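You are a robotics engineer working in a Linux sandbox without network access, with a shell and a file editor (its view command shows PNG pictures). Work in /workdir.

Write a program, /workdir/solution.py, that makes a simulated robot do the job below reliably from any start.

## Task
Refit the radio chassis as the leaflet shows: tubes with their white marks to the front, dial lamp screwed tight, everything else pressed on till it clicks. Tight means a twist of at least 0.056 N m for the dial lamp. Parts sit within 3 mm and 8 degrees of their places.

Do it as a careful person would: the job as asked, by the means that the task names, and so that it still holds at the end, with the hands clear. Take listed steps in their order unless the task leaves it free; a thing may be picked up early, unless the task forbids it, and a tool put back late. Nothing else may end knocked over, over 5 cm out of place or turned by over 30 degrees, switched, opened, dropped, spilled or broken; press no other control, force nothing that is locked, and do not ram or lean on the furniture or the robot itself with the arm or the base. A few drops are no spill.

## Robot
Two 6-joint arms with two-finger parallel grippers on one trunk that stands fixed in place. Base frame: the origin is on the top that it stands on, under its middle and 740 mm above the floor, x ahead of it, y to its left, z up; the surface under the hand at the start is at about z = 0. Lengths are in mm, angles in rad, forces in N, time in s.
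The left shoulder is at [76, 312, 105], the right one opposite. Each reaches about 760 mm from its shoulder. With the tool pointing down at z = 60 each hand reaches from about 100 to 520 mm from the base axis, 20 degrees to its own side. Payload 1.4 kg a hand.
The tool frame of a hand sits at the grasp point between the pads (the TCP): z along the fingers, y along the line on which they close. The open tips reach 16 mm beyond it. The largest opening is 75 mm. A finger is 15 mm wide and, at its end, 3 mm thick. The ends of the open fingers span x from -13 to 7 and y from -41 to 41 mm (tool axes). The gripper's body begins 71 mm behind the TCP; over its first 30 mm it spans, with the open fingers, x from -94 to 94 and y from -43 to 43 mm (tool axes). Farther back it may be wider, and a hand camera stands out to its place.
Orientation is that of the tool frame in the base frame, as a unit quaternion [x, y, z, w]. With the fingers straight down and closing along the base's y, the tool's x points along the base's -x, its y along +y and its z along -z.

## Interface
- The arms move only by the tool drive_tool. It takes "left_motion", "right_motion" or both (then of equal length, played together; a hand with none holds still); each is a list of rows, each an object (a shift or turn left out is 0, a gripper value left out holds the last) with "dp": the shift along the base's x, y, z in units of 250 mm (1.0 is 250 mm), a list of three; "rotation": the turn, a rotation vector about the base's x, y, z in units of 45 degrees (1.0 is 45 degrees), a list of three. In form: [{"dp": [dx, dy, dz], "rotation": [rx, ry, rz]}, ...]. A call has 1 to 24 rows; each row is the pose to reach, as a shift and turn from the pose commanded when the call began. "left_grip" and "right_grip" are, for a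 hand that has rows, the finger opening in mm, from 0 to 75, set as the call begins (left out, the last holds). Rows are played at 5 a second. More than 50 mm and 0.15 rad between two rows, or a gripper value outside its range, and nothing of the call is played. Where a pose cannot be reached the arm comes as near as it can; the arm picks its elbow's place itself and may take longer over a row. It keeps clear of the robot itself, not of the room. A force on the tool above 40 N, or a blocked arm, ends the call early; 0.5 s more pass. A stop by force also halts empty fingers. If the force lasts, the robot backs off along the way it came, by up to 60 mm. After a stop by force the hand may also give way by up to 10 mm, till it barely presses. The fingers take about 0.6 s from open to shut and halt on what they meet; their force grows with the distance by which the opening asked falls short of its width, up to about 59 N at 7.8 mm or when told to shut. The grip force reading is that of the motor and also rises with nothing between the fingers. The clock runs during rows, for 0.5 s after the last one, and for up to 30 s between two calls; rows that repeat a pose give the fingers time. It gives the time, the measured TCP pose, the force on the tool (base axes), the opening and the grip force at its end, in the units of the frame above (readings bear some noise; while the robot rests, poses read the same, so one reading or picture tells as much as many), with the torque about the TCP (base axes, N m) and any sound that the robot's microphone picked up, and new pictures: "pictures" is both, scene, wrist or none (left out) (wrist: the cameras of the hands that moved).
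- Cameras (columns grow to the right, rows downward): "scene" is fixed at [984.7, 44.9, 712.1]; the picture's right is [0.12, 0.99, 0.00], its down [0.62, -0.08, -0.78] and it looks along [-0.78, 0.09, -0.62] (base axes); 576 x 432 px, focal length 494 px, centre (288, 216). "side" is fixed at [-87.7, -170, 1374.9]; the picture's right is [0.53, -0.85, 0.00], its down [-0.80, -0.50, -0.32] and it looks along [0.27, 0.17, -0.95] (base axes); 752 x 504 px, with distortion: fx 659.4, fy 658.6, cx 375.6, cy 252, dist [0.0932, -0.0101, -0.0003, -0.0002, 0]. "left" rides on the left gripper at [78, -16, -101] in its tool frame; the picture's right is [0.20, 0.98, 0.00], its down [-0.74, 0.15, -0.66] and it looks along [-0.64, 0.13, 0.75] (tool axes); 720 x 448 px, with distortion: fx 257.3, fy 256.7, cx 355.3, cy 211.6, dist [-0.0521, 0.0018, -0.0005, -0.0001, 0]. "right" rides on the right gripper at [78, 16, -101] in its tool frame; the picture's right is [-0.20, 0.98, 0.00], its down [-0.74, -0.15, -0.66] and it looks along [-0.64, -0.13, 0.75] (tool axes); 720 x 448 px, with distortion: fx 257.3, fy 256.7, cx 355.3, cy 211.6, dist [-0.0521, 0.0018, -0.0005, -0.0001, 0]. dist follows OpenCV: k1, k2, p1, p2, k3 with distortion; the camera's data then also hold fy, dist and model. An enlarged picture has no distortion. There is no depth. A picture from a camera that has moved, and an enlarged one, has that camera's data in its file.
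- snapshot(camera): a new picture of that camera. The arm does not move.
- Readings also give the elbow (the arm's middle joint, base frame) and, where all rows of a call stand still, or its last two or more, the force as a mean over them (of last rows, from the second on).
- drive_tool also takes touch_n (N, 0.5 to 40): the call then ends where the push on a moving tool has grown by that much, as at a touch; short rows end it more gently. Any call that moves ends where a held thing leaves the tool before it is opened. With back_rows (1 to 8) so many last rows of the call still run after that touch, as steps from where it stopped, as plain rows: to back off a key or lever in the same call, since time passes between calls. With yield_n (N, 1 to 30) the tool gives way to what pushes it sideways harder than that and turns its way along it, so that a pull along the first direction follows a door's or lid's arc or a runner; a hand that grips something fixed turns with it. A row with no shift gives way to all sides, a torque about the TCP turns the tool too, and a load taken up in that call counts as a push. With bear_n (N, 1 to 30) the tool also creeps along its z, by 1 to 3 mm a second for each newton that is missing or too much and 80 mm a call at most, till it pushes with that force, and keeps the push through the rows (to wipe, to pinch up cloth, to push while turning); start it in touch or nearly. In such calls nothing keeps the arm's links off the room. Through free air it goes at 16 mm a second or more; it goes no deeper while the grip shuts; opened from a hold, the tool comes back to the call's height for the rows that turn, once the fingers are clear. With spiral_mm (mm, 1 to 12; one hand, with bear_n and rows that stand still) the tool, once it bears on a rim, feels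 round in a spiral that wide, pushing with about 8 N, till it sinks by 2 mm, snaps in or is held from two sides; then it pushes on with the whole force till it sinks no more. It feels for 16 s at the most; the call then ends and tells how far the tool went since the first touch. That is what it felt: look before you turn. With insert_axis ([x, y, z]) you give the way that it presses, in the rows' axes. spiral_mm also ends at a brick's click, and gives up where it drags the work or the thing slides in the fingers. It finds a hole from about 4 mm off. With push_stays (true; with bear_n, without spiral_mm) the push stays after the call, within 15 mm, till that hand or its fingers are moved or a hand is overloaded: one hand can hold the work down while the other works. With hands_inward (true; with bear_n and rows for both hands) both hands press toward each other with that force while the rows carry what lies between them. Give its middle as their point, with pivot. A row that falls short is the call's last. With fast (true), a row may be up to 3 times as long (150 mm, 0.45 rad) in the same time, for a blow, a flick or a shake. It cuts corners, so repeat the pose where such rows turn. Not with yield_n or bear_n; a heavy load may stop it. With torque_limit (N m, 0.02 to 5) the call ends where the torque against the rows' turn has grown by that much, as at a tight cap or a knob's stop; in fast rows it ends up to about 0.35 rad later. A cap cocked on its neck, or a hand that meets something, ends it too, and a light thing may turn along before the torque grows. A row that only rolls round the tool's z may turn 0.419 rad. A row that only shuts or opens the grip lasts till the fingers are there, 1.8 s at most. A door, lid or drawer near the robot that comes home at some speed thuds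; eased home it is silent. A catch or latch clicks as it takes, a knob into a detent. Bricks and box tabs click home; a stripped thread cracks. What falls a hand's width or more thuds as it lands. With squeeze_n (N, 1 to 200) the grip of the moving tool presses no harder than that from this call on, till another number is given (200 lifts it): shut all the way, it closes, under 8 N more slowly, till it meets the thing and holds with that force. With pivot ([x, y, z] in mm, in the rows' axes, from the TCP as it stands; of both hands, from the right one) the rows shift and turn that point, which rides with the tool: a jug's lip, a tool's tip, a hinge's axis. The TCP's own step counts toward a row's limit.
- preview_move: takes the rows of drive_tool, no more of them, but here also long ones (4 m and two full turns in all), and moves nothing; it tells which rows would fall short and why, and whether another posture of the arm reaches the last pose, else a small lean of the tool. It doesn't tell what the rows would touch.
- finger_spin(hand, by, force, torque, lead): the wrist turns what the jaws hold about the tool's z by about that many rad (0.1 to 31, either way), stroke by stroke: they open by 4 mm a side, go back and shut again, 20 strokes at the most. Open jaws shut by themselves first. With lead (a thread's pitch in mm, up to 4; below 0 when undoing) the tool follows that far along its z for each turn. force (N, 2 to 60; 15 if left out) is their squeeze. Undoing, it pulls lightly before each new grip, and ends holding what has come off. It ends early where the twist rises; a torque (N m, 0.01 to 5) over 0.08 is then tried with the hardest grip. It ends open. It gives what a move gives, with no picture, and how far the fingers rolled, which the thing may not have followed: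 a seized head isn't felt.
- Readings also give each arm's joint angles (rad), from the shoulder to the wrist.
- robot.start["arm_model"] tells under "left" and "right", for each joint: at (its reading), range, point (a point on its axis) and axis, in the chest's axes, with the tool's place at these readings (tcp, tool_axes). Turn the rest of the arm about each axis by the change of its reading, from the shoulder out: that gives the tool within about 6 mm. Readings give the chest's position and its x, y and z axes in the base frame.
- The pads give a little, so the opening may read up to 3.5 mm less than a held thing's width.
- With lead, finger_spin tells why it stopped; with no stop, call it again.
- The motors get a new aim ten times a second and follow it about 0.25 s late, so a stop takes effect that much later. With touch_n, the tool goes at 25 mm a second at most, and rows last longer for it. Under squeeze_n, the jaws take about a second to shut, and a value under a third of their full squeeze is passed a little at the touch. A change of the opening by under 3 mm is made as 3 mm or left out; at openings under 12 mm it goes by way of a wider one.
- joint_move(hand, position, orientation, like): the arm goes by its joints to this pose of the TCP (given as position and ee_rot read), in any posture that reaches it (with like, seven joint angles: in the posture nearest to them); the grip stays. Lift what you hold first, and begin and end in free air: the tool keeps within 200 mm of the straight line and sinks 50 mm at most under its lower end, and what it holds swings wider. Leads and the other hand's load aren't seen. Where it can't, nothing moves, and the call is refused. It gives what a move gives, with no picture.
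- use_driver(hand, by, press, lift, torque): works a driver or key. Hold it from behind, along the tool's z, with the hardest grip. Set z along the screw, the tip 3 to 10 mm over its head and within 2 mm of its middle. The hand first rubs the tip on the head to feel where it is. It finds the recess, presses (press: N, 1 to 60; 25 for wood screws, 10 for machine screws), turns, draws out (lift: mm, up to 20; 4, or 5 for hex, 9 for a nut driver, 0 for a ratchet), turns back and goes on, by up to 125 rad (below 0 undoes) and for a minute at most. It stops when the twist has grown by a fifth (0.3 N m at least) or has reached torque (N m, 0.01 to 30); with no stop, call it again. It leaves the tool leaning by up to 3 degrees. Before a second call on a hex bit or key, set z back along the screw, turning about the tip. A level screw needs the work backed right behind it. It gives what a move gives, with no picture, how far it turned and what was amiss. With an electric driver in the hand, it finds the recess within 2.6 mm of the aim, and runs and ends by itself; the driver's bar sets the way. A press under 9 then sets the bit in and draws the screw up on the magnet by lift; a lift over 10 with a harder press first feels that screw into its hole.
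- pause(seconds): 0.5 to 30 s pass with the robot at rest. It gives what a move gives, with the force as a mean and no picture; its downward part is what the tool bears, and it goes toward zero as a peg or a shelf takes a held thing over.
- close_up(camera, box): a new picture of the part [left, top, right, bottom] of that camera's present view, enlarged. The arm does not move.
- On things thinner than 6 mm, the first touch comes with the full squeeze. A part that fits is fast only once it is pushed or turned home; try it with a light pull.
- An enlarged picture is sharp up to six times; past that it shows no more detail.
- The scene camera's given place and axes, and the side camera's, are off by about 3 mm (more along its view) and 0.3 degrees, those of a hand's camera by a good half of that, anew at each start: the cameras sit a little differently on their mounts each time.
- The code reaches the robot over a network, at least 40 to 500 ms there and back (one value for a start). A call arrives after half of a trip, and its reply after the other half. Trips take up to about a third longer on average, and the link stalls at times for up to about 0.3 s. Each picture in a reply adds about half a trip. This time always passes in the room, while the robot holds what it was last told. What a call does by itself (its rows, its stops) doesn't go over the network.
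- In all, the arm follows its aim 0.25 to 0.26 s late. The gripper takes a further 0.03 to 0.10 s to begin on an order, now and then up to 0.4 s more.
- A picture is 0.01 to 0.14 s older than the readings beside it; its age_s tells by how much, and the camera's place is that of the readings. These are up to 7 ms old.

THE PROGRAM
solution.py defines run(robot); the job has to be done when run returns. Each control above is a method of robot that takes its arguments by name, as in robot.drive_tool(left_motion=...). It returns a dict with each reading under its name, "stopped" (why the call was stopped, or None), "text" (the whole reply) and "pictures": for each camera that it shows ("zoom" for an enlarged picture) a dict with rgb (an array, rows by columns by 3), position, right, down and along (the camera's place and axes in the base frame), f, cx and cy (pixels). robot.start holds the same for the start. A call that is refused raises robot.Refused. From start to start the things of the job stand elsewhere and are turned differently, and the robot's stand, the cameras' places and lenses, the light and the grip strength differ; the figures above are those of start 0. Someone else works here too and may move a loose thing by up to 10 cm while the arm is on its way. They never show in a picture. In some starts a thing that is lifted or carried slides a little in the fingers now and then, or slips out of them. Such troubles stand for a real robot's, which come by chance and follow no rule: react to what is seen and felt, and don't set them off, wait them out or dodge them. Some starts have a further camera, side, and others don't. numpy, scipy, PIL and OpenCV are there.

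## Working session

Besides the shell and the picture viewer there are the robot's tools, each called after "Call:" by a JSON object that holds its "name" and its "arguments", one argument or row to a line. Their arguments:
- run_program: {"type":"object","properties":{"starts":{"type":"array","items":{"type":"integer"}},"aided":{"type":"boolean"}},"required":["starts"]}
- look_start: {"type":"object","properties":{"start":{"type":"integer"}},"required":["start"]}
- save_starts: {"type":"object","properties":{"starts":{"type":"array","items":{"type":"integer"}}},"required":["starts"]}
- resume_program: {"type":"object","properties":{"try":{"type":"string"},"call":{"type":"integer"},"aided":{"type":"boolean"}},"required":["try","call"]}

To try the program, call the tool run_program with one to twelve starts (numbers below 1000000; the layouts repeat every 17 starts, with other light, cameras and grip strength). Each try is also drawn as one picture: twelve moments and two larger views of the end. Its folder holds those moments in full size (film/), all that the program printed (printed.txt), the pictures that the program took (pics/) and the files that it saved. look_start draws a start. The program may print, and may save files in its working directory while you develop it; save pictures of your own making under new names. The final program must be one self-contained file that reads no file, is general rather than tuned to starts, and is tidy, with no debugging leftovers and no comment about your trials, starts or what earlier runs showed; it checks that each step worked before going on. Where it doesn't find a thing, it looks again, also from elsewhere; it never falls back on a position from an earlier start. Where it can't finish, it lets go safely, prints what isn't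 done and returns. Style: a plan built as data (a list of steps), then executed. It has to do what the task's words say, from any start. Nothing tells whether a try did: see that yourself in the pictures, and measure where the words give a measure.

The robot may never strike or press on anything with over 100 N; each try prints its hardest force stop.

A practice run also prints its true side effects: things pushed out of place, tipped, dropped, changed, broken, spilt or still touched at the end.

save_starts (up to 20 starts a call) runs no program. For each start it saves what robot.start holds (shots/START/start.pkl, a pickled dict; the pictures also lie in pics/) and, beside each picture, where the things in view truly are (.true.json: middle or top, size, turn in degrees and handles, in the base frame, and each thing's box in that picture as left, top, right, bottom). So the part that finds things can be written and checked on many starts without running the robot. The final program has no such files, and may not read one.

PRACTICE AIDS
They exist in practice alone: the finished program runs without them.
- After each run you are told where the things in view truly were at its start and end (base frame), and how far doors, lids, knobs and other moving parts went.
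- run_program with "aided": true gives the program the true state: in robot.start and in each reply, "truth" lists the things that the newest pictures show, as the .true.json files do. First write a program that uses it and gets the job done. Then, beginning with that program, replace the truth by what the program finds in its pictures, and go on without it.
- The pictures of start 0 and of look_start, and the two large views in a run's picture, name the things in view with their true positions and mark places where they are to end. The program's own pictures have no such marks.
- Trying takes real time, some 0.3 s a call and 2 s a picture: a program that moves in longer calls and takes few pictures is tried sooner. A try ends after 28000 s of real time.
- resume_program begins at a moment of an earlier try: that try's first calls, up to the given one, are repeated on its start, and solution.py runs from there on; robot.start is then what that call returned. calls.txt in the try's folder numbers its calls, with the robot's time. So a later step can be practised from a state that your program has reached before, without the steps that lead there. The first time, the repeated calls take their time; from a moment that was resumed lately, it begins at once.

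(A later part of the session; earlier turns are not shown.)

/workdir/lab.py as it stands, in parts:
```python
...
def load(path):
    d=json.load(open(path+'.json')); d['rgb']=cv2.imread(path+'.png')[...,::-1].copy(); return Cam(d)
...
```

View /workdir/runs/016_start14/film.png

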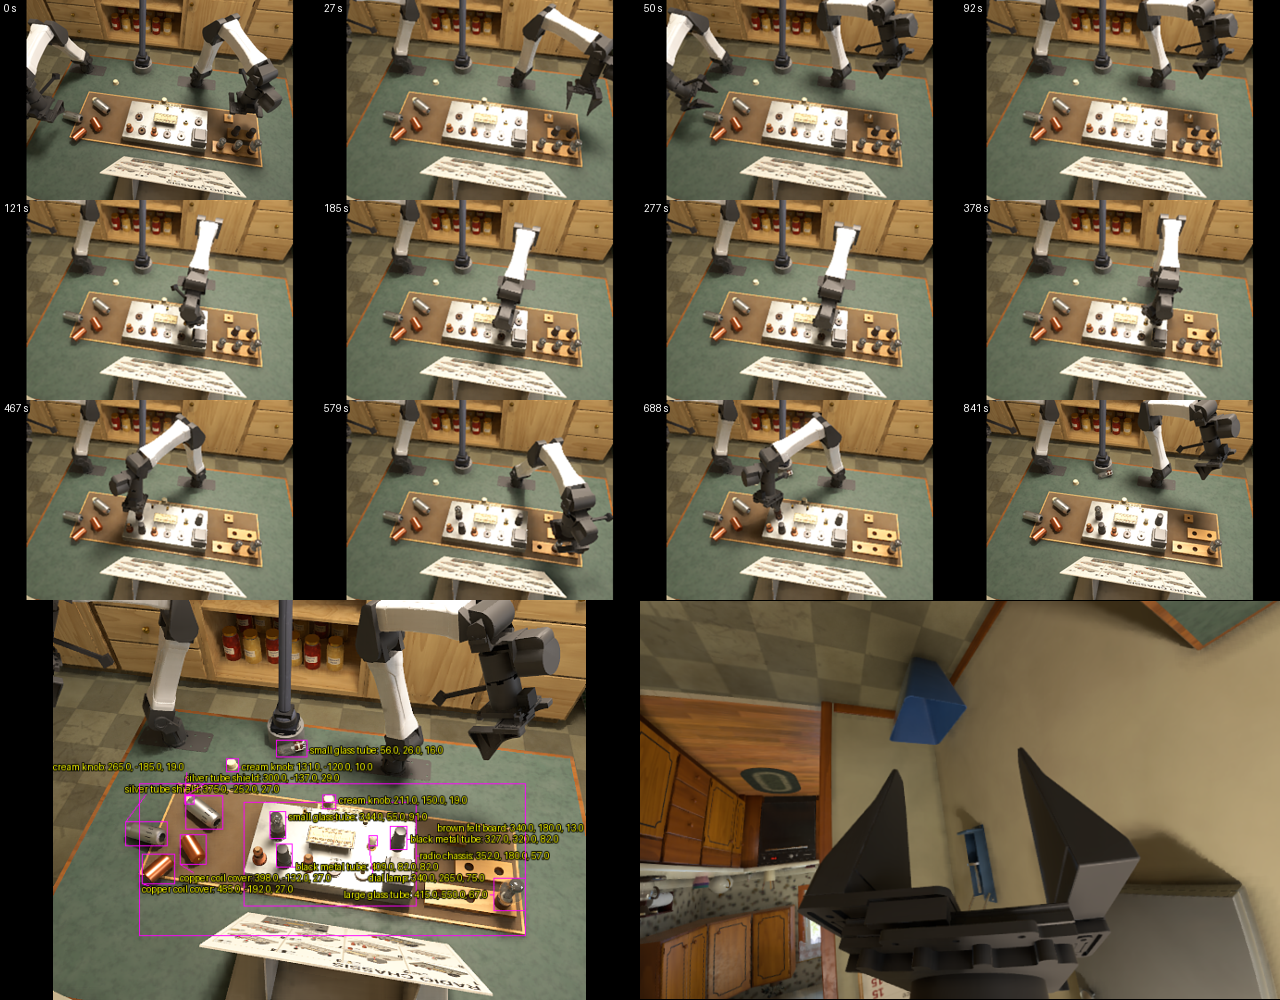

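```bash
cd /workdir && awk '$1>=20 && $1<=52' runs/016_start7/log.txt | cut -c1-190; python3 - <<'EOF'
import pickle
L=pickle.load(open('/workdir/runs/016_start7/log.pkl','rb'))
for e in L:
    T=[(tuple(t['centre']),t['tilt']) for t in e['state'].get('truth',[]) if 'cover' in t['name']]
    if 12<e['n']<50: print(e['n'],e['control'],e['state'].get('clock'),T,e['state'].get('right_position'))
EOF
```

```text
  21   50   look r q0.75 n372 ch q0.73 n212 [ 0.6 -2.   1.9] [-0.6 -0.1  0.2]
  23   54   look r q0.77 n317 ch q0.78 n196 [ 1.   2.6 -0.5] [-0.  -0.1  0.2]
  25   58   look r q0.75 n590 ch q0.74 n430 [0.1 0.4 2.4] [0.  0.3 0.2]
  28   67   look r q0.77 n450 ch q0.75 n377 [-0.4  1.4  0. ] [ 0.2 -0.2  0.1]
  28   67 recal [ 0.1 -0.1  0. ] [0. 0. 0.] chassis in board [12.1 -0.5  0. ] [0. 0. 0.]
  28   67   found cover@[ 346. -210.   27.] lean 89 T[-1. -1. -0.] z27 tilt 90 yaw 203.0
  28   67   found cover@[ 203. -398.   23.] lean 80 T[-0.  0.  1.] z24 tilt 79 yaw -48.0
  28   67   found shield@[ 453. -301.   28.] lean 91 T[-0. -0.  1.] z29 tilt 91 yaw 140.0
  28   67   MISSING shield 1
  28   67   found large@[426. 401.  67.] lean 0 T[-1. -1. -0.] z67 tilt 0 yaw -1.0
  28   67   found small@[423. 336.  54.] lean 0 T[-0. -1. -1.] z53 tilt 0 yaw 19.0
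  28   67   found small@[422. 271.  53.] lean 0 T[-0. -1. -0.] z53 tilt 0 yaw -16.0
  28   67   found black@[349. 403.  44.] lean 0 T[-0. -1.  0.] z44 tilt 0 yaw -26.0
  28   67   found black@[348. 337.  44.] lean 0 T[-0. -0.  0.] z44 tilt 0 yaw 9.0
  28   67   found lamp@[278. 315.  32.] lean 0 T[-4. -1.  1.] z33 tilt 0 yaw -1.0
  28   67   found knob@[ 261. -331.   19.] lean 0 T[-0. -1. -0.] z19 tilt 0 yaw -1.0
  28   67   found knob@[ 199. -264.   17.] lean 26 T[-0. -1. -1.] z16 tilt 29 yaw 79.0
  28   67   found knob@[232.  71.  20.] lean 95 T[ -33. -336.   -4.] z16 tilt 29 yaw 79.0
  30   83   look r q0.78 n66 ch q0.86 n15 [-0.8  0.5 -0.8] [0.  0.1 0. ]
  30   83   found shield@[ 387. -380.   29.] lean 90 T[-1. -1. -1.] z28 tilt 89 yaw 92.0
  30   83   plan lamp@[278. 315.  32.] lean 0  left  h25 pitch   10 -> SEAT [345. 117.  56.] lean 0 cost 0.8  q [  8.  -8.  39. -28.  -8. -96.] | [-32.  16.   4. -26.   7.  28.] 0.1s
  34   97   look l q0.80 n250 ch q0.80 n49 [-1.6  0.2 -1.6] [-0.1 -0.2  0.1]
  36  101   look l q0.74 n299 ch q0.45 n32 [ 0.7 -0.9  0.5] [ 0.1 -0.3  0.2]
  36  101   again True [0.84, 0.0, 0.0, 0.57, 0.0] lamp@[273. 314.  33.] lean 0 turned 0 T[-0. -1.  0.] z33 tilt 0 yaw -1.0
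  36  101   plan lamp@[273. 314.  33.] lean 0 insp left  h25 pitch   10 -> SEAT [345. 117.  56.] lean 0 cost 0.7  q [  6.  -8.  39. -39.   1.  -9.] | [-32.  16.   3. -26.   8.  28.] 0.1s
  36  101 TAKE real 151 cpu 31
  38  104   look l q0.75 n387 ch q0.76 n220 [-1.1  0.  -0.4] [-0.1  0.3 -0.5]
  38  104       fit lamp q0.62 n38 [ 0.3 -0.1  0.2] [ 0.  0. -0.] T[-0. -1.  0.] z33 tilt 0 yaw -1.0
  40  106   look l q0.73 n251 ch q0.71 n141 [ 1.2 -0.   0.1] [-0.  -0.1  0.1]
  40  106       fit lamp q0.59 n43 [-0.1 -0.1  0.2] [ 0.  0. -0.] T[-0. -1.  0.] z33 tilt 0 yaw -1.0
  42  108   look l q0.74 n265 ch q0.72 n145 [-1.8  0.2 -0.3] [0.  0.3 0.1]
  42  108       fit lamp q0.65 n43 [-0.3 -0.1  0.2] [0. 0. 0.] T[ 0. -1. -0.] z33 tilt 0 yaw -1.0
  43  110     grip 0 -> 15.2
  44  110   look l q0.74 n273 ch q0.73 n149 [ 0.3 -0.7 -0.3] [-0.  -0.  -0.3]
  44  110       fit lamp q0.53 n15 [0.3 0.3 0. ] [-0.  0. -0.] T[-0. -0.  1.] z34 tilt 1 yaw -2.0
  45  112    [drive_tool] heard: thud, thud
  45  112 DELIVER real 171 cpu 31
  47  115   look l q0.73 n551 ch q0.71 n438 [ 0.2  0.3 -0.2] [ 0.  -0.1  0.4]
  47  115       fit lamp q0.63 n22 [ 0.3 -0.7  0.4] [-0.2 -0.1 -0. ] T[-0.  0. -0.] z117 tilt 2 yaw -76.0
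  49  117   look l q0.75 n534 ch q0.73 n408 [0.2 0.1 0.2] [-0.1 -0.1 -0. ]
  49  117       fit lamp q0.56 n42 [ 0.3 -0.1  0.3] [-0. -0.  0.] T[-0. -0. -0.] z91 tilt 2 yaw -77.0
  52  121     hover 67.25 [ 0.   0.1 13.8] [0.4 0.1 0. ] T[-2. -1.  0.] z91 tilt 2 yaw -77.0
13 drive_tool 32.7 [((345.0, -209.0, 27.0), 90), ((203.0, -396.0, 24.0), 79)] [180.7, -473.6, 260.5]
14 snapshot None [((345.0, -209.0, 27.0), 90), ((203.0, -396.0, 24.0), 79)] None
15 drive_tool 37.0 [((345.0, -209.0, 27.0), 90), ((203.0, -396.0, 24.0), 79)] [180.7, -473.5, 260.3]
16 drive_tool 40.6 [((345.0, -209.0, 27.0), 90), ((203.0, -396.0, 24.0), 79)] [334.6, -149.9, 201.0]
17 snapshot None [((345.0, -209.0, 27.0), 90), ((203.0, -396.0, 24.0), 79)] None
18 drive_tool 43.8 [((345.0, -209.0, 27.0), 90), ((203.0, -396.0, 24.0), 79)] [268.8, -143.0, 184.6]
19 snapshot None [((345.0, -209.0, 27.0), 90), ((203.0, -396.0, 24.0), 79)] None
20 drive_tool 50.4 [((345.0, -209.0, 27.0), 90), ((203.0, -396.0, 24.0), 79)] [284.4, -343.6, 162.0]
21 snapshot None [((345.0, -209.0, 27.0), 90), ((203.0, -396.0, 24.0), 79)] None
22 drive_tool 53.9 [((345.0, -209.0, 27.0), 90), ((203.0, -396.0, 24.0), 79)] [473.8, -319.8, 166.2]
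23 snapshot None [((345.0, -209.0, 27.0), 90), ((203.0, -396.0, 24.0), 79)] None
24 drive_tool 58.2 [((345.0, -209.0, 27.0), 90), ((203.0, -396.0, 24.0), 79)] [135.4, -59.6, 174.4]
25 snapshot None [((345.0, -209.0, 27.0), 90), ((203.0, -396.0, 24.0), 79)] None
26 drive_tool 64.3 [((345.0, -209.0, 27.0), 90), ((203.0, -396.0, 24.0), 79)] [356.1, -95.9, 186.7]
27 drive_tool 67.1 [((345.0, -209.0, 27.0), 90), ((203.0, -396.0, 24.0), 79)] [462.3, -29.9, 166.1]
28 snapshot None [((345.0, -209.0, 27.0), 90), ((203.0, -396.0, 24.0), 79)] None
29 drive_tool 83.4 [((345.0, -209.0, 27.0), 90), ((203.0, -396.0, 24.0), 79)] [371.4, -355.8, 166.3]
30 snapshot None [((345.0, -209.0, 27.0), 90), ((203.0, -396.0, 24.0), 79)] None
31 drive_tool 92.4 [((345.0, -209.0, 27.0), 90), ((203.0, -396.0, 24.0), 79)] [184.7, -472.7, 259.6]
32 drive_tool 93.6 [((345.0, -209.0, 27.0), 90), ((203.0, -396.0, 24.0), 79)] [182.6, -471.4, 262.1]
33 drive_tool 97.2 [((345.0, -209.0, 27.0), 90), ((203.0, -396.0, 24.0), 79)] [182.6, -471.3, 262.0]
34 snapshot None [((345.0, -209.0, 27.0), 90), ((203.0, -396.0, 24.0), 79)] None
35 drive_tool 100.7 [((345.0, -209.0, 27.0), 90), ((203.0, -396.0, 24.0), 79)] [182.5, -471.3, 261.8]
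36 snapshot None [((345.0, -209.0, 27.0), 90), ((203.0, -396.0, 24.0), 79)] None
37 drive_tool 104.2 [((345.0, -209.0, 27.0), 90), ((203.0, -396.0, 24.0), 79)] [182.5, -471.2, 261.6]
38 snapshot None [((345.0, -209.0, 27.0), 90), ((203.0, -396.0, 24.0), 79)] None
39 drive_tool 106.1 [((345.0, -209.0, 27.0), 90), ((203.0, -396.0, 24.0), 79)] [182.4, -471.3, 261.5]
40 snapshot None [((345.0, -209.0, 27.0), 90), ((203.0, -396.0, 24.0), 79)] None
41 drive_tool 107.9 [((345.0, -209.0, 27.0), 90), ((203.0, -396.0, 24.0), 79)] [182.4, -471.3, 261.4]
42 snapshot None [((345.0, -209.0, 27.0), 90), ((203.0, -396.0, 24.0), 79)] None
43 drive_tool 109.7 [((345.0, -209.0, 27.0), 90), ((263.0, -476.0, 18.0), 90)] [182.3, -471.3, 261.4]
44 snapshot None [((345.0, -209.0, 27.0), 90), ((293.0, -516.0, 18.0), 90)] None
45 drive_tool 111.7 [((345.0, -209.0, 27.0), 90), ((356.0, -848.0, -693.0), 109)] [182.3, -471.3, 261.3]
46 drive_tool 115.3 [((345.0, -209.0, 27.0), 90), ((358.0, -780.0, -722.0), 90)] [182.3, -471.3, 261.1]
47 snapshot None [((345.0, -209.0, 27.0), 90), ((358.0, -780.0, -722.0), 90)] None
48 drive_tool 117.2 [((345.0, -209.0, 27.0), 90), ((358.0, -780.0, -722.0), 90)] [182.2, -471.2, 261.1]
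49 snapshot None [((345.0, -209.0, 27.0), 90), ((358.0, -780.0, -722.0), 90)] None
```

```bash
cd /workdir && awk '$1>=258 && $1<=356' runs/016_start2/log.txt | grep -v " look " | cut -c1-200
```

```text
 258  565       fit large q0.57 n90 [-0.1 -0.2  1.7] [ 0.1 -0.  -0. ] T[-1.  1. -1.] z105 tilt 1 yaw -1.0
 258  565   plan cover@[429. -93.  26.] lean 89  right h50 pitch  120 -> rest [184. 138.  18.] lean 90 cost 10.9  q [ 29.  20.  16. -69.  -6. -10.] | [ 75.  41. -19. -29. -33. -86.] 2.8s
 258  565   plan cover@[224. -77.  26.] lean 83  right h50 pitch   50 -> SEAT [427.  94.  49.] lean 0 cost 2.9  q [ 86.  15.  32. -37.  28. -70.] | [ 38.  32. -12. -60. -39. -42.] 0.1s
 263  582   again True [0.98, 1.06, 0.98, 0.0, 0.75] cover@[228. -78.  26.] lean 89 turned 172 T[ 1. -0.  1.] z27 tilt 89 yaw 159.0
 263  582   plan cover@[429. -93.  26.] lean 89  right h50 pitch  120 -> rest [184. 138.  18.] lean 90 cost 11.1  q [ 29.  19.  16. -69.  -6. -10.] | [ 75.  41. -19. -29. -33. -86.] 2.5s
 263  582   plan cover@[228. -78.  26.] lean 89 insp right h50 pitch   50 -> SEAT [427.  94.  49.] lean 0 cost 3.8  q [ 26.  32.  13. -19. -32.  40.] | [ 38.  32. -13. -60. -39. -41.] 0.1s
 263  582 TAKE real 994 cpu 46
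 265  589       fit cover q0.70 n73 [ 0.2 -0.5  0.7] [0.4 0.9 0. ] T[1. 0. 1.] z27 tilt 89 yaw 159.0
 267  591       fit cover q0.71 n65 [-0.6  0.2  0.4] [0.1 0.2 0.1] T[1. 0. 1.] z27 tilt 90 yaw 156.0
 269  592       fit cover q0.73 n68 [-0.   0.   0.1] [-0.  -0.1  0.1] T[1. 0. 1.] z27 tilt 90 yaw 156.0
 271  594       fit cover q0.74 n73 [ 0.2 -0.   0.1] [-0.1 -0.2  0.1] T[1. 0. 0.] z27 tilt 90 yaw 156.0
 273  597     grip 0 -> 34.2
 274  597       fit cover q0.74 n52 [ 0.6  2.6 -0.1] [-0.  -0.   0.1] T[ 1. -1.  1.] z27 tilt 90 yaw 156.0
 275  599 DELIVER real 1014 cpu 47
 278  606       fit cover q0.75 n53 [-0.6 -0.3  0.7] [-0.2  0.1  0. ] T[-0.  1. -1.] z145 tilt 1 yaw -17.0
 280  608       fit cover q0.72 n90 [0.  0.4 0.1] [ 0.1 -0.1  0. ] T[ 0.  0. -1.] z126 tilt 1 yaw -17.0
 283  612     hover 99 [-0.3  0.2 50.3] [-0.3  0.  -0.1] T[-1. -1. -3.] z127 tilt 0 yaw -16.0
 285  613       fit cover q0.75 n60 [ 0.3 -0.5  0.1] [-0.3 -0.1  0. ] T[-0. -0. -0.] z89 tilt 1 yaw -16.0
 291  620     hover 56 [ 2.3 -2.7 10.7] [0.4 0.4 0. ] T[-0. -0. -1.] z90 tilt 0 yaw -16.0
 293  624     press -6 [ 2.4 -3.3  8.3] [ 0.4  0.6 -0.3] F [2.4 0.5 8.9] w 34.2 T[-0.  0.  1.] z89 tilt 1 yaw -17.0
 294  625     press -12 [ 1.5 -2.7  6.7] [ 0.4  0.8 -0.2] F [ 2.4 -0.6 12.4] w 34.2 T[ 1. -0.  2.] z89 tilt 1 yaw -17.0
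 295  627     press -18 [-0.9 -2.8  5.2] [ 0.5  1.  -0.5] F [ 1.9  0.  17.1] w 34.2 T[ 3. -1.  4.] z89 tilt 1 yaw -17.0
 296  629    [drive_tool] stops so far: 1 | stopped in row 5 (right hand): the arm was blocked; the commanded pose is now the measured one
 296  629 RECOVER real 1060 cpu 48
 297  631    [drive_tool] stops so far: 1
 298  632    [drive_tool] stops so far: 1
 298  632 DELIVER real 1067 cpu 48
 299  638    [drive_tool] stops so far: 1
 300  638       fit cover q0.62 n106 [-0.2  0.2 -0. ] [-0.   0.1  0. ] T[ 1.  0. -0.] z72 tilt 2 yaw 256.0
 301  640    [drive_tool] stops so far: 1
 302  640       fit cover q0.78 n108 [-0.8  0.2  0.4] [-0.   0.4  0. ] T[ 2.  0. -0.] z40 tilt 1 yaw 256.0
 303  642    [drive_tool] stops so far: 1
 304  643    [drive_tool] stops so far: 1
 305  644    [drive_tool] stops so far: 1
 306  645    [drive_tool] stops so far: 1
 307  646    [drive_tool] stops so far: 1
 308  647    [drive_tool] stops so far: 1
 308  647     hover 12.0 [ 1.1 -0.   1.6] [ 5.3 -2.1 -0.5] T[2. 2. 1.] z42 tilt 6 yaw 255.0
 309  649    [drive_tool] stops so far: 1
 310  650    [drive_tool] stops so far: 1
 310  650     press -2 [5.1 3.8 1.6] [ 3.7 -1.9 -0.5] F [-1.6 -2.9  4.8] w 34.2 T[ 1. -1. -1.] z41 tilt 3 yaw 255.0
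 311  650       fit cover q0.75 n106 [-1.  -0.1  0.2] [-0.1  0.5  0. ] T[ 2.  1. -0.] z41 tilt 3 yaw 255.0
 312  653    [drive_tool] stops so far: 1
 313  654    [drive_tool] stops so far: 1
 313  654     grip 55 -> 55.1
 314  656    [drive_tool] stops so far: 1
 314  656   plan cover@[429. -93.  26.] lean 89  right h50 pitch  110 -> rest [ 302. -194.   27.] lean 90 cost 11.0  q [ 29.  27.   1. -52.  -5. -10.] | [ 31.  -0.  35. -40. -23. -86.] 2.4s
 314  656   plan cover@[ 353. -120.   40.] lean 0  left  h42 pitch   30 -> SEAT [427.  94.  49.] lean 0 cost 0.6  q [-54.  36. -16. -52.  11.  14.] | [-35.  17.   2. -43. -21. -48.] 0.1s
 315  661    [drive_tool] stops so far: 1
 317  664    [drive_tool] stops so far: 1
 318  664   again True [1.06, 1.06, 0.74, 0.0, 0.0] cover@[ 354. -118.   40.] lean 0 turned 0 T[ 1.  0. -0.] z40 tilt 0 yaw 255.0
 318  664   plan cover@[429. -93.  26.] lean 89  right h42 pitch  100 -> rest [ 278. -136.   27.] lean 90 cost 10.7  q [ 29.  35. -11. -38.  -4. -10.] | [ 25.  -0.  35. -36.   7.  88.] 2.5s
 318  664   plan cover@[ 354. -118.   40.] lean 0 insp left  h42 pitch   30 -> SEAT [427.  94.  49.] lean 0 cost 0.6  q [-58.  37. -17. -49. -13. -29.] | [-35.  17.   2. -43. -21. -48.] 0.1s
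 318  664 TAKE real 1129 cpu 55
 319  672    [drive_tool] stops so far: 1
 320  677    [drive_tool] stops so far: 1
 321  678    [drive_tool] stops so far: 1
 322  678       fit cover q0.78 n87 [-0.1  0.2  0.7] [ 0.   0.1 -0. ] T[ 1. -0. -1.] z40 tilt 0 yaw 255.0
 323  681    [drive_tool] stops so far: 1
 324  681       fit cover q0.80 n88 [-0.3  0.2  0.2] [ 0.  0. -0.] T[ 2. -0. -1.] z40 tilt 0 yaw 255.0
 325  682    [drive_tool] stops so far: 1
 326  682       fit cover q0.76 n88 [ 0.2 -0.1  0.3] [ 0.  0. -0.] T[ 1. -0. -2.] z40 tilt 0 yaw 255.0
 327  685    [drive_tool] stops so far: 1
 327  685     grip 0 -> 34.2
 328  685       fit cover q0.79 n57 [0.2 0.  0.2] [-0.  0.  0.] T[ 1.  1. -2.] z40 tilt 0 yaw 255.0
 329  686    [drive_tool] stops so far: 1
 329  686 DELIVER real 1149 cpu 55
 330  690    [drive_tool] stops so far: 1
 331  690       fit cover q0.78 n55 [ 0.1  0.4 -0.1] [ 0.1 -0.   0. ] T[ 0.  0. -1.] z145 tilt 1 yaw -62.0
 332  692    [drive_tool] stops so far: 1
 333  692       fit cover q0.80 n110 [ 0.1  0.1 -0.1] [ 0.1  0.1 -0. ] T[-0.  0. -1.] z130 tilt 1 yaw -62.0
 334  694    [drive_tool] stops so far: 1
 335  695    [drive_tool] stops so far: 1
 336  696    [drive_tool] stops so far: 1
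 337  697    [drive_tool] stops so far: 1
 338  698    [drive_tool] stops so far: 1
 339  700    [drive_tool] stops so far: 1
 339  700     hover 99 [ 2.4 -0.4 51.5] [-0.8  0.2  0.2] T[-1.  1. -0.] z131 tilt 0 yaw -61.0
 340  701    [drive_tool] stops so far: 1
 341  701       fit cover q0.77 n112 [-0.  0.  0.] [ 0.   0.1 -0. ] T[ 0.  1. -1.] z89 tilt 0 yaw -61.0
 342  703    [drive_tool] stops so far: 1
 343  704    [drive_tool] stops so far: 1
 344  705    [drive_tool] stops so far: 1
 345  706    [drive_tool] stops so far: 1
 345  706     hover 56 [ 0.3 -0.5  9.8] [-1.   0.2  0.3] T[-0.  1. -1.] z89 tilt 1 yaw -61.0
 346  708    [drive_tool] stops so far: 1
 347  710    [drive_tool] stops so far: 1
 347  710     press -6 [-0.8 -0.7  0.6] [-0.5  0.9  0.2] F [ 1.9 -1.3  8.7] w 34.2 T[1. 1. 0.] z81 tilt 1 yaw -61.0
 348  711    [drive_tool] stops so far: 1
 348  711     press -12 [-0.2 -1.4  0.7] [-0.6  0.3  0.1] F [ 1.9 -1.7 13.5] w 34.2 T[-1.  2.  0.] z81 tilt 0 yaw -61.0
 349  713    [drive_tool] stops so far: 1
 349  713     press -18 [-1.1 -1.4  0.9] [-0.6  0.5  0. ] F [ 1.5 -1.5 18.1] w 34.2 T[0. 2. 0.] z81 tilt 0 yaw -61.0
 350  715    [drive_tool] heard: snap | stops so far: 1
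 350  715     press -24 [-2.3 -0.9 -1.1] [-0.5  0.7 -0.1] F [ 0.8 -0.4 22.6] w 34.2 T[2. 1. 1.] z80 tilt 0 yaw -61.0
 351  716    [drive_tool] stops so far: 1
 352  716       fit cover q0.78 n110 [-0.2  0.   0.2] [ 0.   0.1 -0. ] T[ 1.  1. -1.] z80 tilt 0 yaw -61.0
 353  719    [drive_tool] stops so far: 1
 354  720    [drive_tool] stops so far: 1
 354  720     grip 45 -> 45.0
 355  722    [drive_tool] stops so far: 1
 356  722       fit cover q0.80 n87 [0.  0.2 0.8] [-0.   0.1 -0. ] T[ 0.  1. -1.] z80 tilt 0 yaw -61.0
 356  722   plan cover@[429. -93.  26.] lean 89  right h42 pitch  100 -> rest [278. -91.  27.] lean 90 cost 10.7  q [ 29.  35. -11. -38.  -4. -10.] | [ 33.   5.  30. -35.   6.  97.] 2.9s
```

```bash
cd /workdir && f(){ awk -v a=$2 -v b=$3 '{if($1+0>0)n=$1} n>=a && n<=b' runs/$1/log.txt | grep -v " look " | grep -vE "\] stops so far: [0-9]+(, the hardest at [0-9]+ N)?$" | cut -c1-210; }; f 016_start2 357 400; echo ...; f 016_start2 520 545; echo ...; f 016_start2 600 626
```

```text
 361  738   again True [1.09, 1.09, 0.89, 0.0, 0.0] cover@[429. -93.  27.] lean 89 turned 1 T[ 1.  1. -0.] z27 tilt 90 yaw 216.0
 361  738   plan cover@[429. -93.  27.] lean 89 insp right h42 pitch  100 -> rest [278. -91.  27.] lean 90 cost 10.4  q [ 30.  36. -12. -37.  -4. -11.] | [ 33.   5.  29. -35.   7.  96.] 2.6s
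 361  738 TAKE real 1229 cpu 63
 363  746       fit cover q0.67 n123 [ 0.3  0.  -0.5] [ 0.3 -0.4 -0.1] T[1. 1. 0.] z27 tilt 90 yaw 216.0
 365  748       fit cover q0.68 n90 [0.2 0.7 0. ] [-0.3  0.4  0. ] T[ 0. -0.  0.] z27 tilt 90 yaw 216.0
 367  750       fit cover q0.67 n92 [-0.  -0.2 -0.1] [-0.1  0.2  0.1] T[ 0. -0.  1.] z27 tilt 90 yaw 216.0
 369  752       fit cover q0.69 n94 [-0.  -0.1  0.1] [-0.2  0.3  0. ] T[ 1. -0.  1.] z27 tilt 90 yaw 216.0
 371  756     grip 0 -> 34.6
 372  756       fit cover q0.68 n75 [-1.3  2.5 -0.1] [-0.2  0.2 -0.1] T[ 1. -0.  1.] z27 tilt 90 yaw 214.0
 373  758 DELIVER real 1266 cpu 63
 375  762       fit cover q0.75 n77 [-0.2 -0.1  0. ] [0.1 0.  0. ] T[1. 0. 1.] z58 tilt 91 yaw 110.0
 376  764    [drive_tool] stops so far: 2, the hardest at 40 N | stopped in row 3 (right hand): the force on the tool passed its limit at 40 N (the readings are from after the stop); the commanded pose is now t
Setback in 'press on coil cover 2 of 2': stopped in row 3 (right hand): the force on the tool passed its limit at 40 N (the readings are from after the stop); the commanded pose is now the measured one.
 376  764 RECOVER real 1276 cpu 64
 378  767 DELIVER real 1283 cpu 64
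 380  771       fit cover q0.70 n153 [ 0.1 -0.1 -0.1] [ 0.  -0.  -0.1] T[ 1. -1.  0.] z69 tilt 90 yaw 202.0
 382  773       fit cover q0.67 n154 [ 0.1 -0.1 -0.1] [-0.   0.1 -0.1] T[ 1. -0.  0.] z33 tilt 90 yaw 202.0
 383  775     hover 30.299999999999997 [0.5 0.5 5.1] [-0.1  0.3  0.2] T[ 0. -1.  1.] z33 tilt 90 yaw 202.0
 385  778     press -2 [-0.2 -0.6 -0.3] [-0.5  0.5  0. ] F [1.5 2.5 2.3] w 34.6 T[-0.  0.  0.] z27 tilt 91 yaw 202.0
 386  778       fit cover q0.71 n154 [ 0.1  0.  -0.1] [-0.1  0.2 -0.1] T[0. 0. 1.] z27 tilt 91 yaw 202.0
 388  782     grip 45 -> 44.6
 389  784   plan cover@[ 289. -120.   27.] lean 90  right h50 pitch   80 -> rest [ 319. -132.   27.] lean 90 cost 7.4  q [ 35.  28.   3. -23.  -5.   7.] | [  57.   -0.   38.  -42.    7. -105.] 2.4s
 395  801   again True [1.1, 1.1, 1.0, 0.0, 0.0] cover@[ 288. -118.   26.] lean 90 turned 0 T[1. 0. 1.] z27 tilt 90 yaw 202.0
 395  801   plan cover@[ 288. -118.   26.] lean 90 insp right h50 pitch   80 -> rest [ 319. -132.   27.] lean 90 cost 7.3  q [ 35.  28.   3. -24.  -5.   8.] | [  57.   -0.   38.  -43.    7. -105.] 2.3s
 395  801 TAKE real 1343 cpu 70
 399  818       fit cover q0.67 n71 [-0.   0.3 -0. ] [ 0.4 -0.9  0. ] T[1. 0. 0.] z27 tilt 90 yaw 202.0
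...
 521  998     hover 132 [-1.1 -1.2 84.5] [-0.6  0.7  0.1] T[-1. -2. -1.] z177 tilt 1 yaw 161.0
 523 1000       fit shield q0.71 n118 [-0.2  0.   0. ] [ 0.   0.3 -0. ] T[-1. -0.  1.] z128 tilt 1 yaw 161.0
 526 1004     hover 82 [ 0.1  0.4 34.5] [-0.3  0.5  0.3] T[-0. -1.  1.] z129 tilt 1 yaw 161.0
 528 1005       fit shield q0.74 n116 [-0.3 -0.1  0.1] [-0.   0.3 -0. ] T[-0. -1.  1.] z107 tilt 1 yaw 161.0
 534 1012     hover 60 [ 0.3  0.6 13.3] [ 0.4  1.  -0.3] T[-0. -1.  1.] z108 tilt 1 yaw 161.0
 536 1016     press -6 [-3.   1.4 -0. ] [-0.2  0.9  0.2] F [0.3 2.3 7.2] w 38.2 T[ 1. -2.  2.] z95 tilt 1 yaw 161.0
 537 1017     press -12 [-2.1  2.  -0.8] [0.1 1.1 0.2] F [ 0.8 -0.4 10.8] w 38.2 T[ 0. -2.  2.] z95 tilt 1 yaw 161.0
 538 1019    [drive_tool] heard: snap | stops so far: 2, the hardest at 40 N
 538 1019     press -18 [-2.1  1.4 -2.4] [0.2 1.2 0.2] F [ 0.6  1.1 18.5] w 38.2 T[ 1. -2.  3.] z94 tilt 1 yaw 161.0
 540 1021       fit shield q0.71 n116 [-0.1 -0.1  0. ] [-0.   0.2 -0. ] T[-1. -0.  1.] z94 tilt 1 yaw 161.0
 542 1024     grip 60 -> 59.0
 544 1026       fit shield q0.73 n80 [0.3 0.3 0. ] [-0.   0.1 -0. ] T[-0. -1.  0.] z94 tilt 0 yaw 161.0
 544 1026   plan shield@[ 451. -273.   29.] lean 91  right h58 pitch   90 -> rest [ 442. -251.   29.] lean 90 cost 8.7  q [ 10.  35. -11. -27.  -3. -54.] | [ 22.  23.   9. -34.  -3. -95.] 1.9s
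...
 604 1131     hover 132 [-0.4 -0.3 79.3] [-1.1  0.6  0.3] T[-2. -1.  0.] z173 tilt 1 yaw -64.0
 606 1132       fit shield q0.74 n140 [-0.2 -0.2 -0. ] [-0.2  0.1  0. ] T[-1. -1.  1.] z125 tilt 1 yaw -64.0
 612 1140     hover 82 [-1.6  0.3 32.2] [-1.1  0.3  0.4] T[ 0. -1.  0.] z126 tilt 1 yaw -64.0
 614 1141       fit shield q0.74 n140 [-0.  -0.1 -0. ] [-0.1  0.1  0. ] T[-2.  0.  1.] z107 tilt 1 yaw -64.0
 620 1148     hover 60 [-0.7 -0.  13.1] [-0.8  0.7  0.7] T[-2. -1.  2.] z109 tilt 1 yaw -64.0
 622 1152     press -6 [-0.6 -1.9 -0.6] [-0.9  0.7  0.4] F [1.5 2.6 4.5] w 38.2 T[-1.  0.  2.] z95 tilt 2 yaw -64.0
 623 1154    [drive_tool] stops so far: 3, the hardest at 40 N | stopped in row 5 (right hand): the arm was blocked; the commanded pose is now the measured one
Setback in 'press on tube shield 2 of 2': stopped in row 5 (right hand): the arm was blocked; the commanded pose is now the measured one.
 623 1154 RECOVER real 1932 cpu 103
 625 1157 DELIVER real 1940 cpu 103
```

```bash
cd /workdir && f(){ awk -v a=$2 -v b=$3 '{if($1+0>0)n=$1} n>=a && n<=b' runs/$1/log.txt | grep -v " look " | grep -vE "\] stops so far: [0-9]+(, the hardest at [0-9]+ N)?$" | cut -c1-210; }; f 016_start2 670 770
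```

```text
 671 1231     hover 132 [  1.9   1.3 116.2] [-10.    2.3   2.7] T[-2. -1.  1.] z210 tilt 11 yaw -87.0
 673 1233       fit shield q0.68 n178 [ 0.  -0.   0.1] [-0.1 -0.   0. ] T[-1. -1.  1.] z134 tilt 3 yaw -88.0
 674 1235     hover 82 [ 0.3 -0.6 42.2] [-4.   1.6  1. ] T[-1. -3.  0.] z136 tilt 4 yaw -89.0
 676 1236       fit shield q0.67 n180 [-0.3  0.3  0.2] [ 0.1  0.2 -0. ] T[-0. -0.  1.] z111 tilt 2 yaw -89.0
 679 1240     hover 60 [ 0.8  0.  20.1] [-5.3  2.5  1.5] T[-1. -2.  1.] z114 tilt 6 yaw -88.0
 681 1244     press -6 [-0.3  1.1  2.6] [-2.   3.1  0.8] F [ 4.6 -1.6  3.9] w 37.8 T[-1. -1. -1.] z95 tilt 3 yaw -89.0
 682 1245     press -12 [0.5 0.9 1.5] [-2.4  1.9  0.7] F [ 2.6 -0.6 11. ] w 37.8 T[-2.  0.  0.] z95 tilt 3 yaw -89.0
 683 1247     press -18 [0.7 1.1 0.6] [-2.3  1.5  0.7] F [ 1.2 -1.1 16.5] w 37.8 T[-2. -1. -0.] z94 tilt 3 yaw -89.0
 684 1249    [drive_tool] heard: snap | stops so far: 3, the hardest at 40 N
 684 1249     press -24 [ 0.4  1.6 -0.8] [-1.7  1.4  0.8] F [-0.5 -1.5 18.6] w 37.8 T[-2. -2.  1.] z94 tilt 1 yaw -89.0
 686 1250       fit shield q0.64 n180 [0.2 0.3 0.1] [ 0.3 -0.  -0. ] T[-1. -0.  1.] z94 tilt 1 yaw -89.0
 688 1254     grip 54 -> 54.0
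 689 1256    [drive_tool] heard: pop | stops so far: 3, the hardest at 40 N
 690 1256       fit shield q0.67 n110 [ 0.3  0.4 -0. ] [0.  0.1 0. ] T[-1. -1.  2.] z95 tilt 0 yaw -74.0
 690 1256   plan knob@[ 274. -272.   20.] lean 3  right h11 pitch   40 -> SEAT [303. 207.  65.] lean 0 cost 1.8  q [-14. -28.  62. -58. -39. -56.] | [ 68.  38. -23. -56.  13.  15.] 0.1s
 690 1256   plan knob@[ 172. -178.   10.] lean 0  left  h11 pitch   20 -> SEAT [303. 207.  65.] lean 0 cost 2.1  q [-79.  43. -23. -40. -10. -36.] | [-18.  -8.  30. -30.  20.  69.] 0.1s
 690 1256   plan knob@[ 238. -205.   19.] lean 0  right h11 pitch   40 -> SEAT [303. 207.  65.] lean 0 cost 2.4  q [  4. -19.  56. -42. -44. -90.] | [ 68.  38. -23. -56.  13.  15.] 0.1s
 695 1267   again True [0.96, 0.95, 0.89, 0.84, 0.95] knob@[ 274. -272.   20.] lean 2 turned 3 T[ 2. -0. -1.] z19 tilt 0 yaw 191.0
 695 1267   plan knob@[ 172. -178.   10.] lean 0  left  h11 pitch   20 -> SEAT [303. 207.  65.] lean 0 cost 2.1  q [-79.  43. -23. -40. -10. -36.] | [-18.  -8.  30. -30.  20.  69.] 0.1s
 695 1267   plan knob@[ 238. -205.   19.] lean 0  right h11 pitch   40 -> SEAT [303. 207.  65.] lean 0 cost 3.2  q [ 50. -32.  63. -52.  33.  55.] | [ 68.  39. -23. -55.  13.  15.] 0.1s
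 695 1267   plan knob@[ 274. -272.   20.] lean 2 insp right h11 pitch   40 -> SEAT [303. 207.  65.] lean 0 cost 2.6  q [ 28. -25.  59. -51.  34.  64.] | [ 68.  39. -23. -55.  13.  15.] 0.1s
 699 1276   again True [0.96, 0.83, 0.96, 0.83, 0.0] knob@[ 172. -178.   11.] lean 0 turned 0 T[ 2. -2. -1.] z10 tilt 0 yaw 146.0
 699 1276   plan knob@[ 238. -205.   19.] lean 0  right h11 pitch   40 -> SEAT [303. 207.  65.] lean 0 cost 2.9  q [ 53. -12.  50. -34.  36.  95.] | [ 68.  39. -23. -56.  13.  15.] 0.1s
 699 1276   plan knob@[ 274. -272.   20.] lean 2 insp right h11 pitch   40 -> SEAT [303. 207.  65.] lean 0 cost 2.5  q [ 28. -25.  59. -51.  34.  64.] | [ 68.  39. -23. -56.  13.  15.] 0.1s
 699 1276   plan knob@[ 172. -178.   11.] lean 0 insp left  h11 pitch   20 -> SEAT [303. 207.  65.] lean 0 cost 1.9  q [-79.  43. -23. -40. -10. -36.] | [-18.  -8.  30. -30.  20.  69.] 0.1s
 699 1276 TAKE real 2155 cpu 111
 703 1289       fit knob q0.67 n81 [-0.5  0.9  1.2] [ 0. -0.  0.] T[ 2. -3. -2.] z10 tilt 0 yaw 146.0
 705 1291       fit knob q0.74 n66 [-1.1 -0.3  0.8] [ 0.  0. -0.] T[ 3. -3. -3.] z10 tilt 0 yaw 146.0
 707 1293       fit knob q0.73 n70 [-0.1 -0.8  0.7] [-0.  0. -0.] T[ 5. -3. -3.] z10 tilt 0 yaw 147.0
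 709 1295       fit knob q0.72 n69 [0.4 0.5 0.3] [-0. -0.  0.] T[ 5. -4. -4.] z10 tilt 0 yaw 147.0
 711 1298     grip 0 -> 24.1
 712 1298       fit knob q0.77 n47 [3.4 3.6 0.1] [ 0. -0. -0.] T[ 6. -4. -3.] z11 tilt 1 yaw 147.0
 713 1300 DELIVER real 2191 cpu 111
 714 1304    [drive_tool] left hand out of reach, approached as far as the arm can: row 15 (row 15: joint 4 at its end (1 is at the shoulder); short by 10.0 mm and 0.017 rad) | stops so far: 3, the hardest at 4
 715 1304       fit knob q0.66 n51 [ 0.2 -0.   0. ] [-0. -0.  0.] T[ 1. -6. -2.] z330 tilt 30 yaw 106.0
 716 1306    [drive_tool] left hand out of reach, approached as far as the arm can: row 1 (row 1: joint 4 at its end (1 is at the shoulder); short by 37.0 mm and 0.07 rad) | stops so far: 3, the hardest at 40 N
 717 1306       fit knob q0.66 n102 [ 0.1 -0.1  0. ] [-0.  -0.1  0. ] T[ 1. -5. -2.] z342 tilt 32 yaw 107.0
Setback in 'press on knob 1 of 3': drive_tool was refused: row 1 steps farther than a row can; nothing moved.
 717 1306 RECOVER real 2205 cpu 112
 718 1307    [drive_tool] left hand out of reach, approached as far as the arm can: row 1 (row 1: joint 4 at its end (1 is at the shoulder); short by 25.0 mm and 0.035 rad) | stops so far: 3, the hardest at 40 
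 718 1307 DELIVER real 2206 cpu 112
 720 1311       fit knob q0.65 n102 [ 0.   0.  -0.1] [ 0. -0.  0.] T[ 0. -5. -2.] z56 tilt 3 yaw 118.0
 722 1313       fit knob q0.70 n104 [-0.1  0.1  0. ] [ 0. -0. -0.] T[-0. -4. -2.] z30 tilt 3 yaw 118.0
 728 1320     hover 12.0 [ 6.3 -3.4 32.1] [-0.3  1.4  2.9] T[-1. -4. -2.] z49 tilt 1 yaw 121.0
 730 1323     press -2 [ 2.  -4.7  3.2] [-0.3  1.5  0.9] F [2.8 0.1 2. ] w 24.1 T[-2. -4. -3.] z19 tilt 1 yaw 119.0
 731 1323       fit knob q0.74 n104 [-0.  -0.1  0. ] [-0.  -0.1  0. ] T[ 0. -4. -3.] z19 tilt 1 yaw 119.0
 733 1327     grip 46 -> 46.1
 734 1328   plan knob@[ 238. -205.   19.] lean 0  left  h11 pitch   30 -> SEAT [303. 207.  65.] lean 0 cost 2.7  q [-74.  44. -23. -50. -14. -30.] | [-13. -19.  40. -45.  23.  41.] 0.1s
 734 1328   plan knob@[ 274. -272.   20.] lean 2  right h11 pitch   40 -> SEAT [303. 207.  65.] lean 0 cost 2.5  q [ 28. -25.  59. -51.  34.  64.] | [ 68.  39. -23. -56.  13.  15.] 0.1s
 734 1328   plan knob@[354. 353.  19.] lean 0  left  h11 pitch   -0 -> SEAT [303. 207.  65.] lean 0 cost 1.3  q [ 16.  14.  20. -37.   1. -33.] | [-29.   1.  22. -26.   1.  44.] 0.1s
 738 1336   again True [0.91, 0.92, 0.75, 0.0, 0.73] knob@[356. 352.  19.] lean 0 turned 0 T[-1. -1. -0.] z19 tilt 0 yaw 119.0
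 738 1336   plan knob@[ 238. -205.   19.] lean 0  left  h11 pitch   30 -> SEAT [303. 207.  65.] lean 0 cost 1.5  q [-73.  42. -19. -55.  -6. -15.] | [-13. -19.  40. -45.  22.  41.] 0.1s
 738 1336   plan knob@[ 274. -272.   20.] lean 2  right h11 pitch   40 -> SEAT [303. 207.  65.] lean 0 cost 2.5  q [ 28. -25.  59. -51.  34.  64.] | [ 68.  39. -23. -56.  13.  15.] 0.1s
 738 1336   plan knob@[356. 352.  19.] lean 0 insp left  h11 pitch   -0 -> SEAT [303. 207.  65.] lean 0 cost 1.1  q [ 20.   7.  29. -38.   0. -89.] | [-29.   1.  22. -25.   1.  44.] 0.1s
 738 1336 TAKE real 2253 cpu 114
 740 1340       fit knob q0.67 n80 [ 0.4 -0.7  0.7] [ 0. -0. -0.] T[-1. -0. -1.] z19 tilt 0 yaw 119.0
 742 1342       fit knob q0.65 n71 [ 0.4 -0.3  0.5] [ 0. -0.  0.] T[-2.  0. -2.] z19 tilt 0 yaw 119.0
 744 1344       fit knob q0.62 n72 [ 0.3 -0.3  0.5] [ 0. -0.  0.] T[-2.  0. -2.] z19 tilt 0 yaw 119.0
 746 1346       fit knob q0.66 n73 [ 0.1 -0.4  0.5] [ 0. -0.  0.] T[-2.  1. -2.] z19 tilt 0 yaw 119.0
 748 1349     grip 0 -> 24.1
 749 1349       fit knob q0.40 n36 [ 3.8 -0.8 -0. ] [-0.  0.  0.] T[-0.  4. -2.] z19 tilt 0 yaw 117.0
 750 1351 DELIVER real 2271 cpu 115
 753 1360       SLID [-7.5 -0.2 11.4] [  0.  -33.2  -0. ] T[-3. -3. 11.] z115 tilt 0 yaw -65.0
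 756 1368       fit knob q0.52 n110 [ 0.1  0.2 -0.1] [0.6 0.1 0. ] T[-0.  6.  8.] z124 tilt 32 yaw 113.0
 758 1370       fit knob q0.52 n110 [ 0.1  0.2 -0.2] [0.5 0.1 0. ] T[-0.  6.  9.] z106 tilt 33 yaw 113.0
 764 1377     hover 74 [ 5.4 -1.4 46.4] [ 5.6 10.6 -0.8] T[ 3.  7. 10.] z131 tilt 28 yaw 114.0
 766 1381     press -6 [-2.1  8.8 -3.2] [ 5.8  5.1 -0.9] F [ 3.3 -0.4  1. ] w 24.1 T[0. 6. 9.] z81 tilt 28 yaw 113.0
 767 1382     press -12 [-2.5  9.5 -5.9] [ 4.8  4.3 -0.1] F [ 1.3  3.5 11.4] w 24.1 T[ 1.  6. 10.] z79 tilt 29 yaw 114.0
 768 1384     press -18 [ -3.8  13.3 -11.4] [ 6.   4.4 -0.1] F [-0.1  1.4 10.7] w 24.1 T[ 1.  5. 11.] z75 tilt 40 yaw 112.0
 769 1386     press -24 [ -8.1  20.4 -21.4] [ 8.6  5.8 -0.2] F [ 0.7  1.2 15.6] w 24.1 T[ 2.  4. 12.] z66 tilt 43 yaw 112.0
 770 1388     press -30 [ -9.7  20.5 -22.6] [ 8.7  6.1 -0.3] F [ 2.1  3.2 20.8] w 24.1 T[ 2.  3. 14.] z66 tilt 43 yaw 112.0
```

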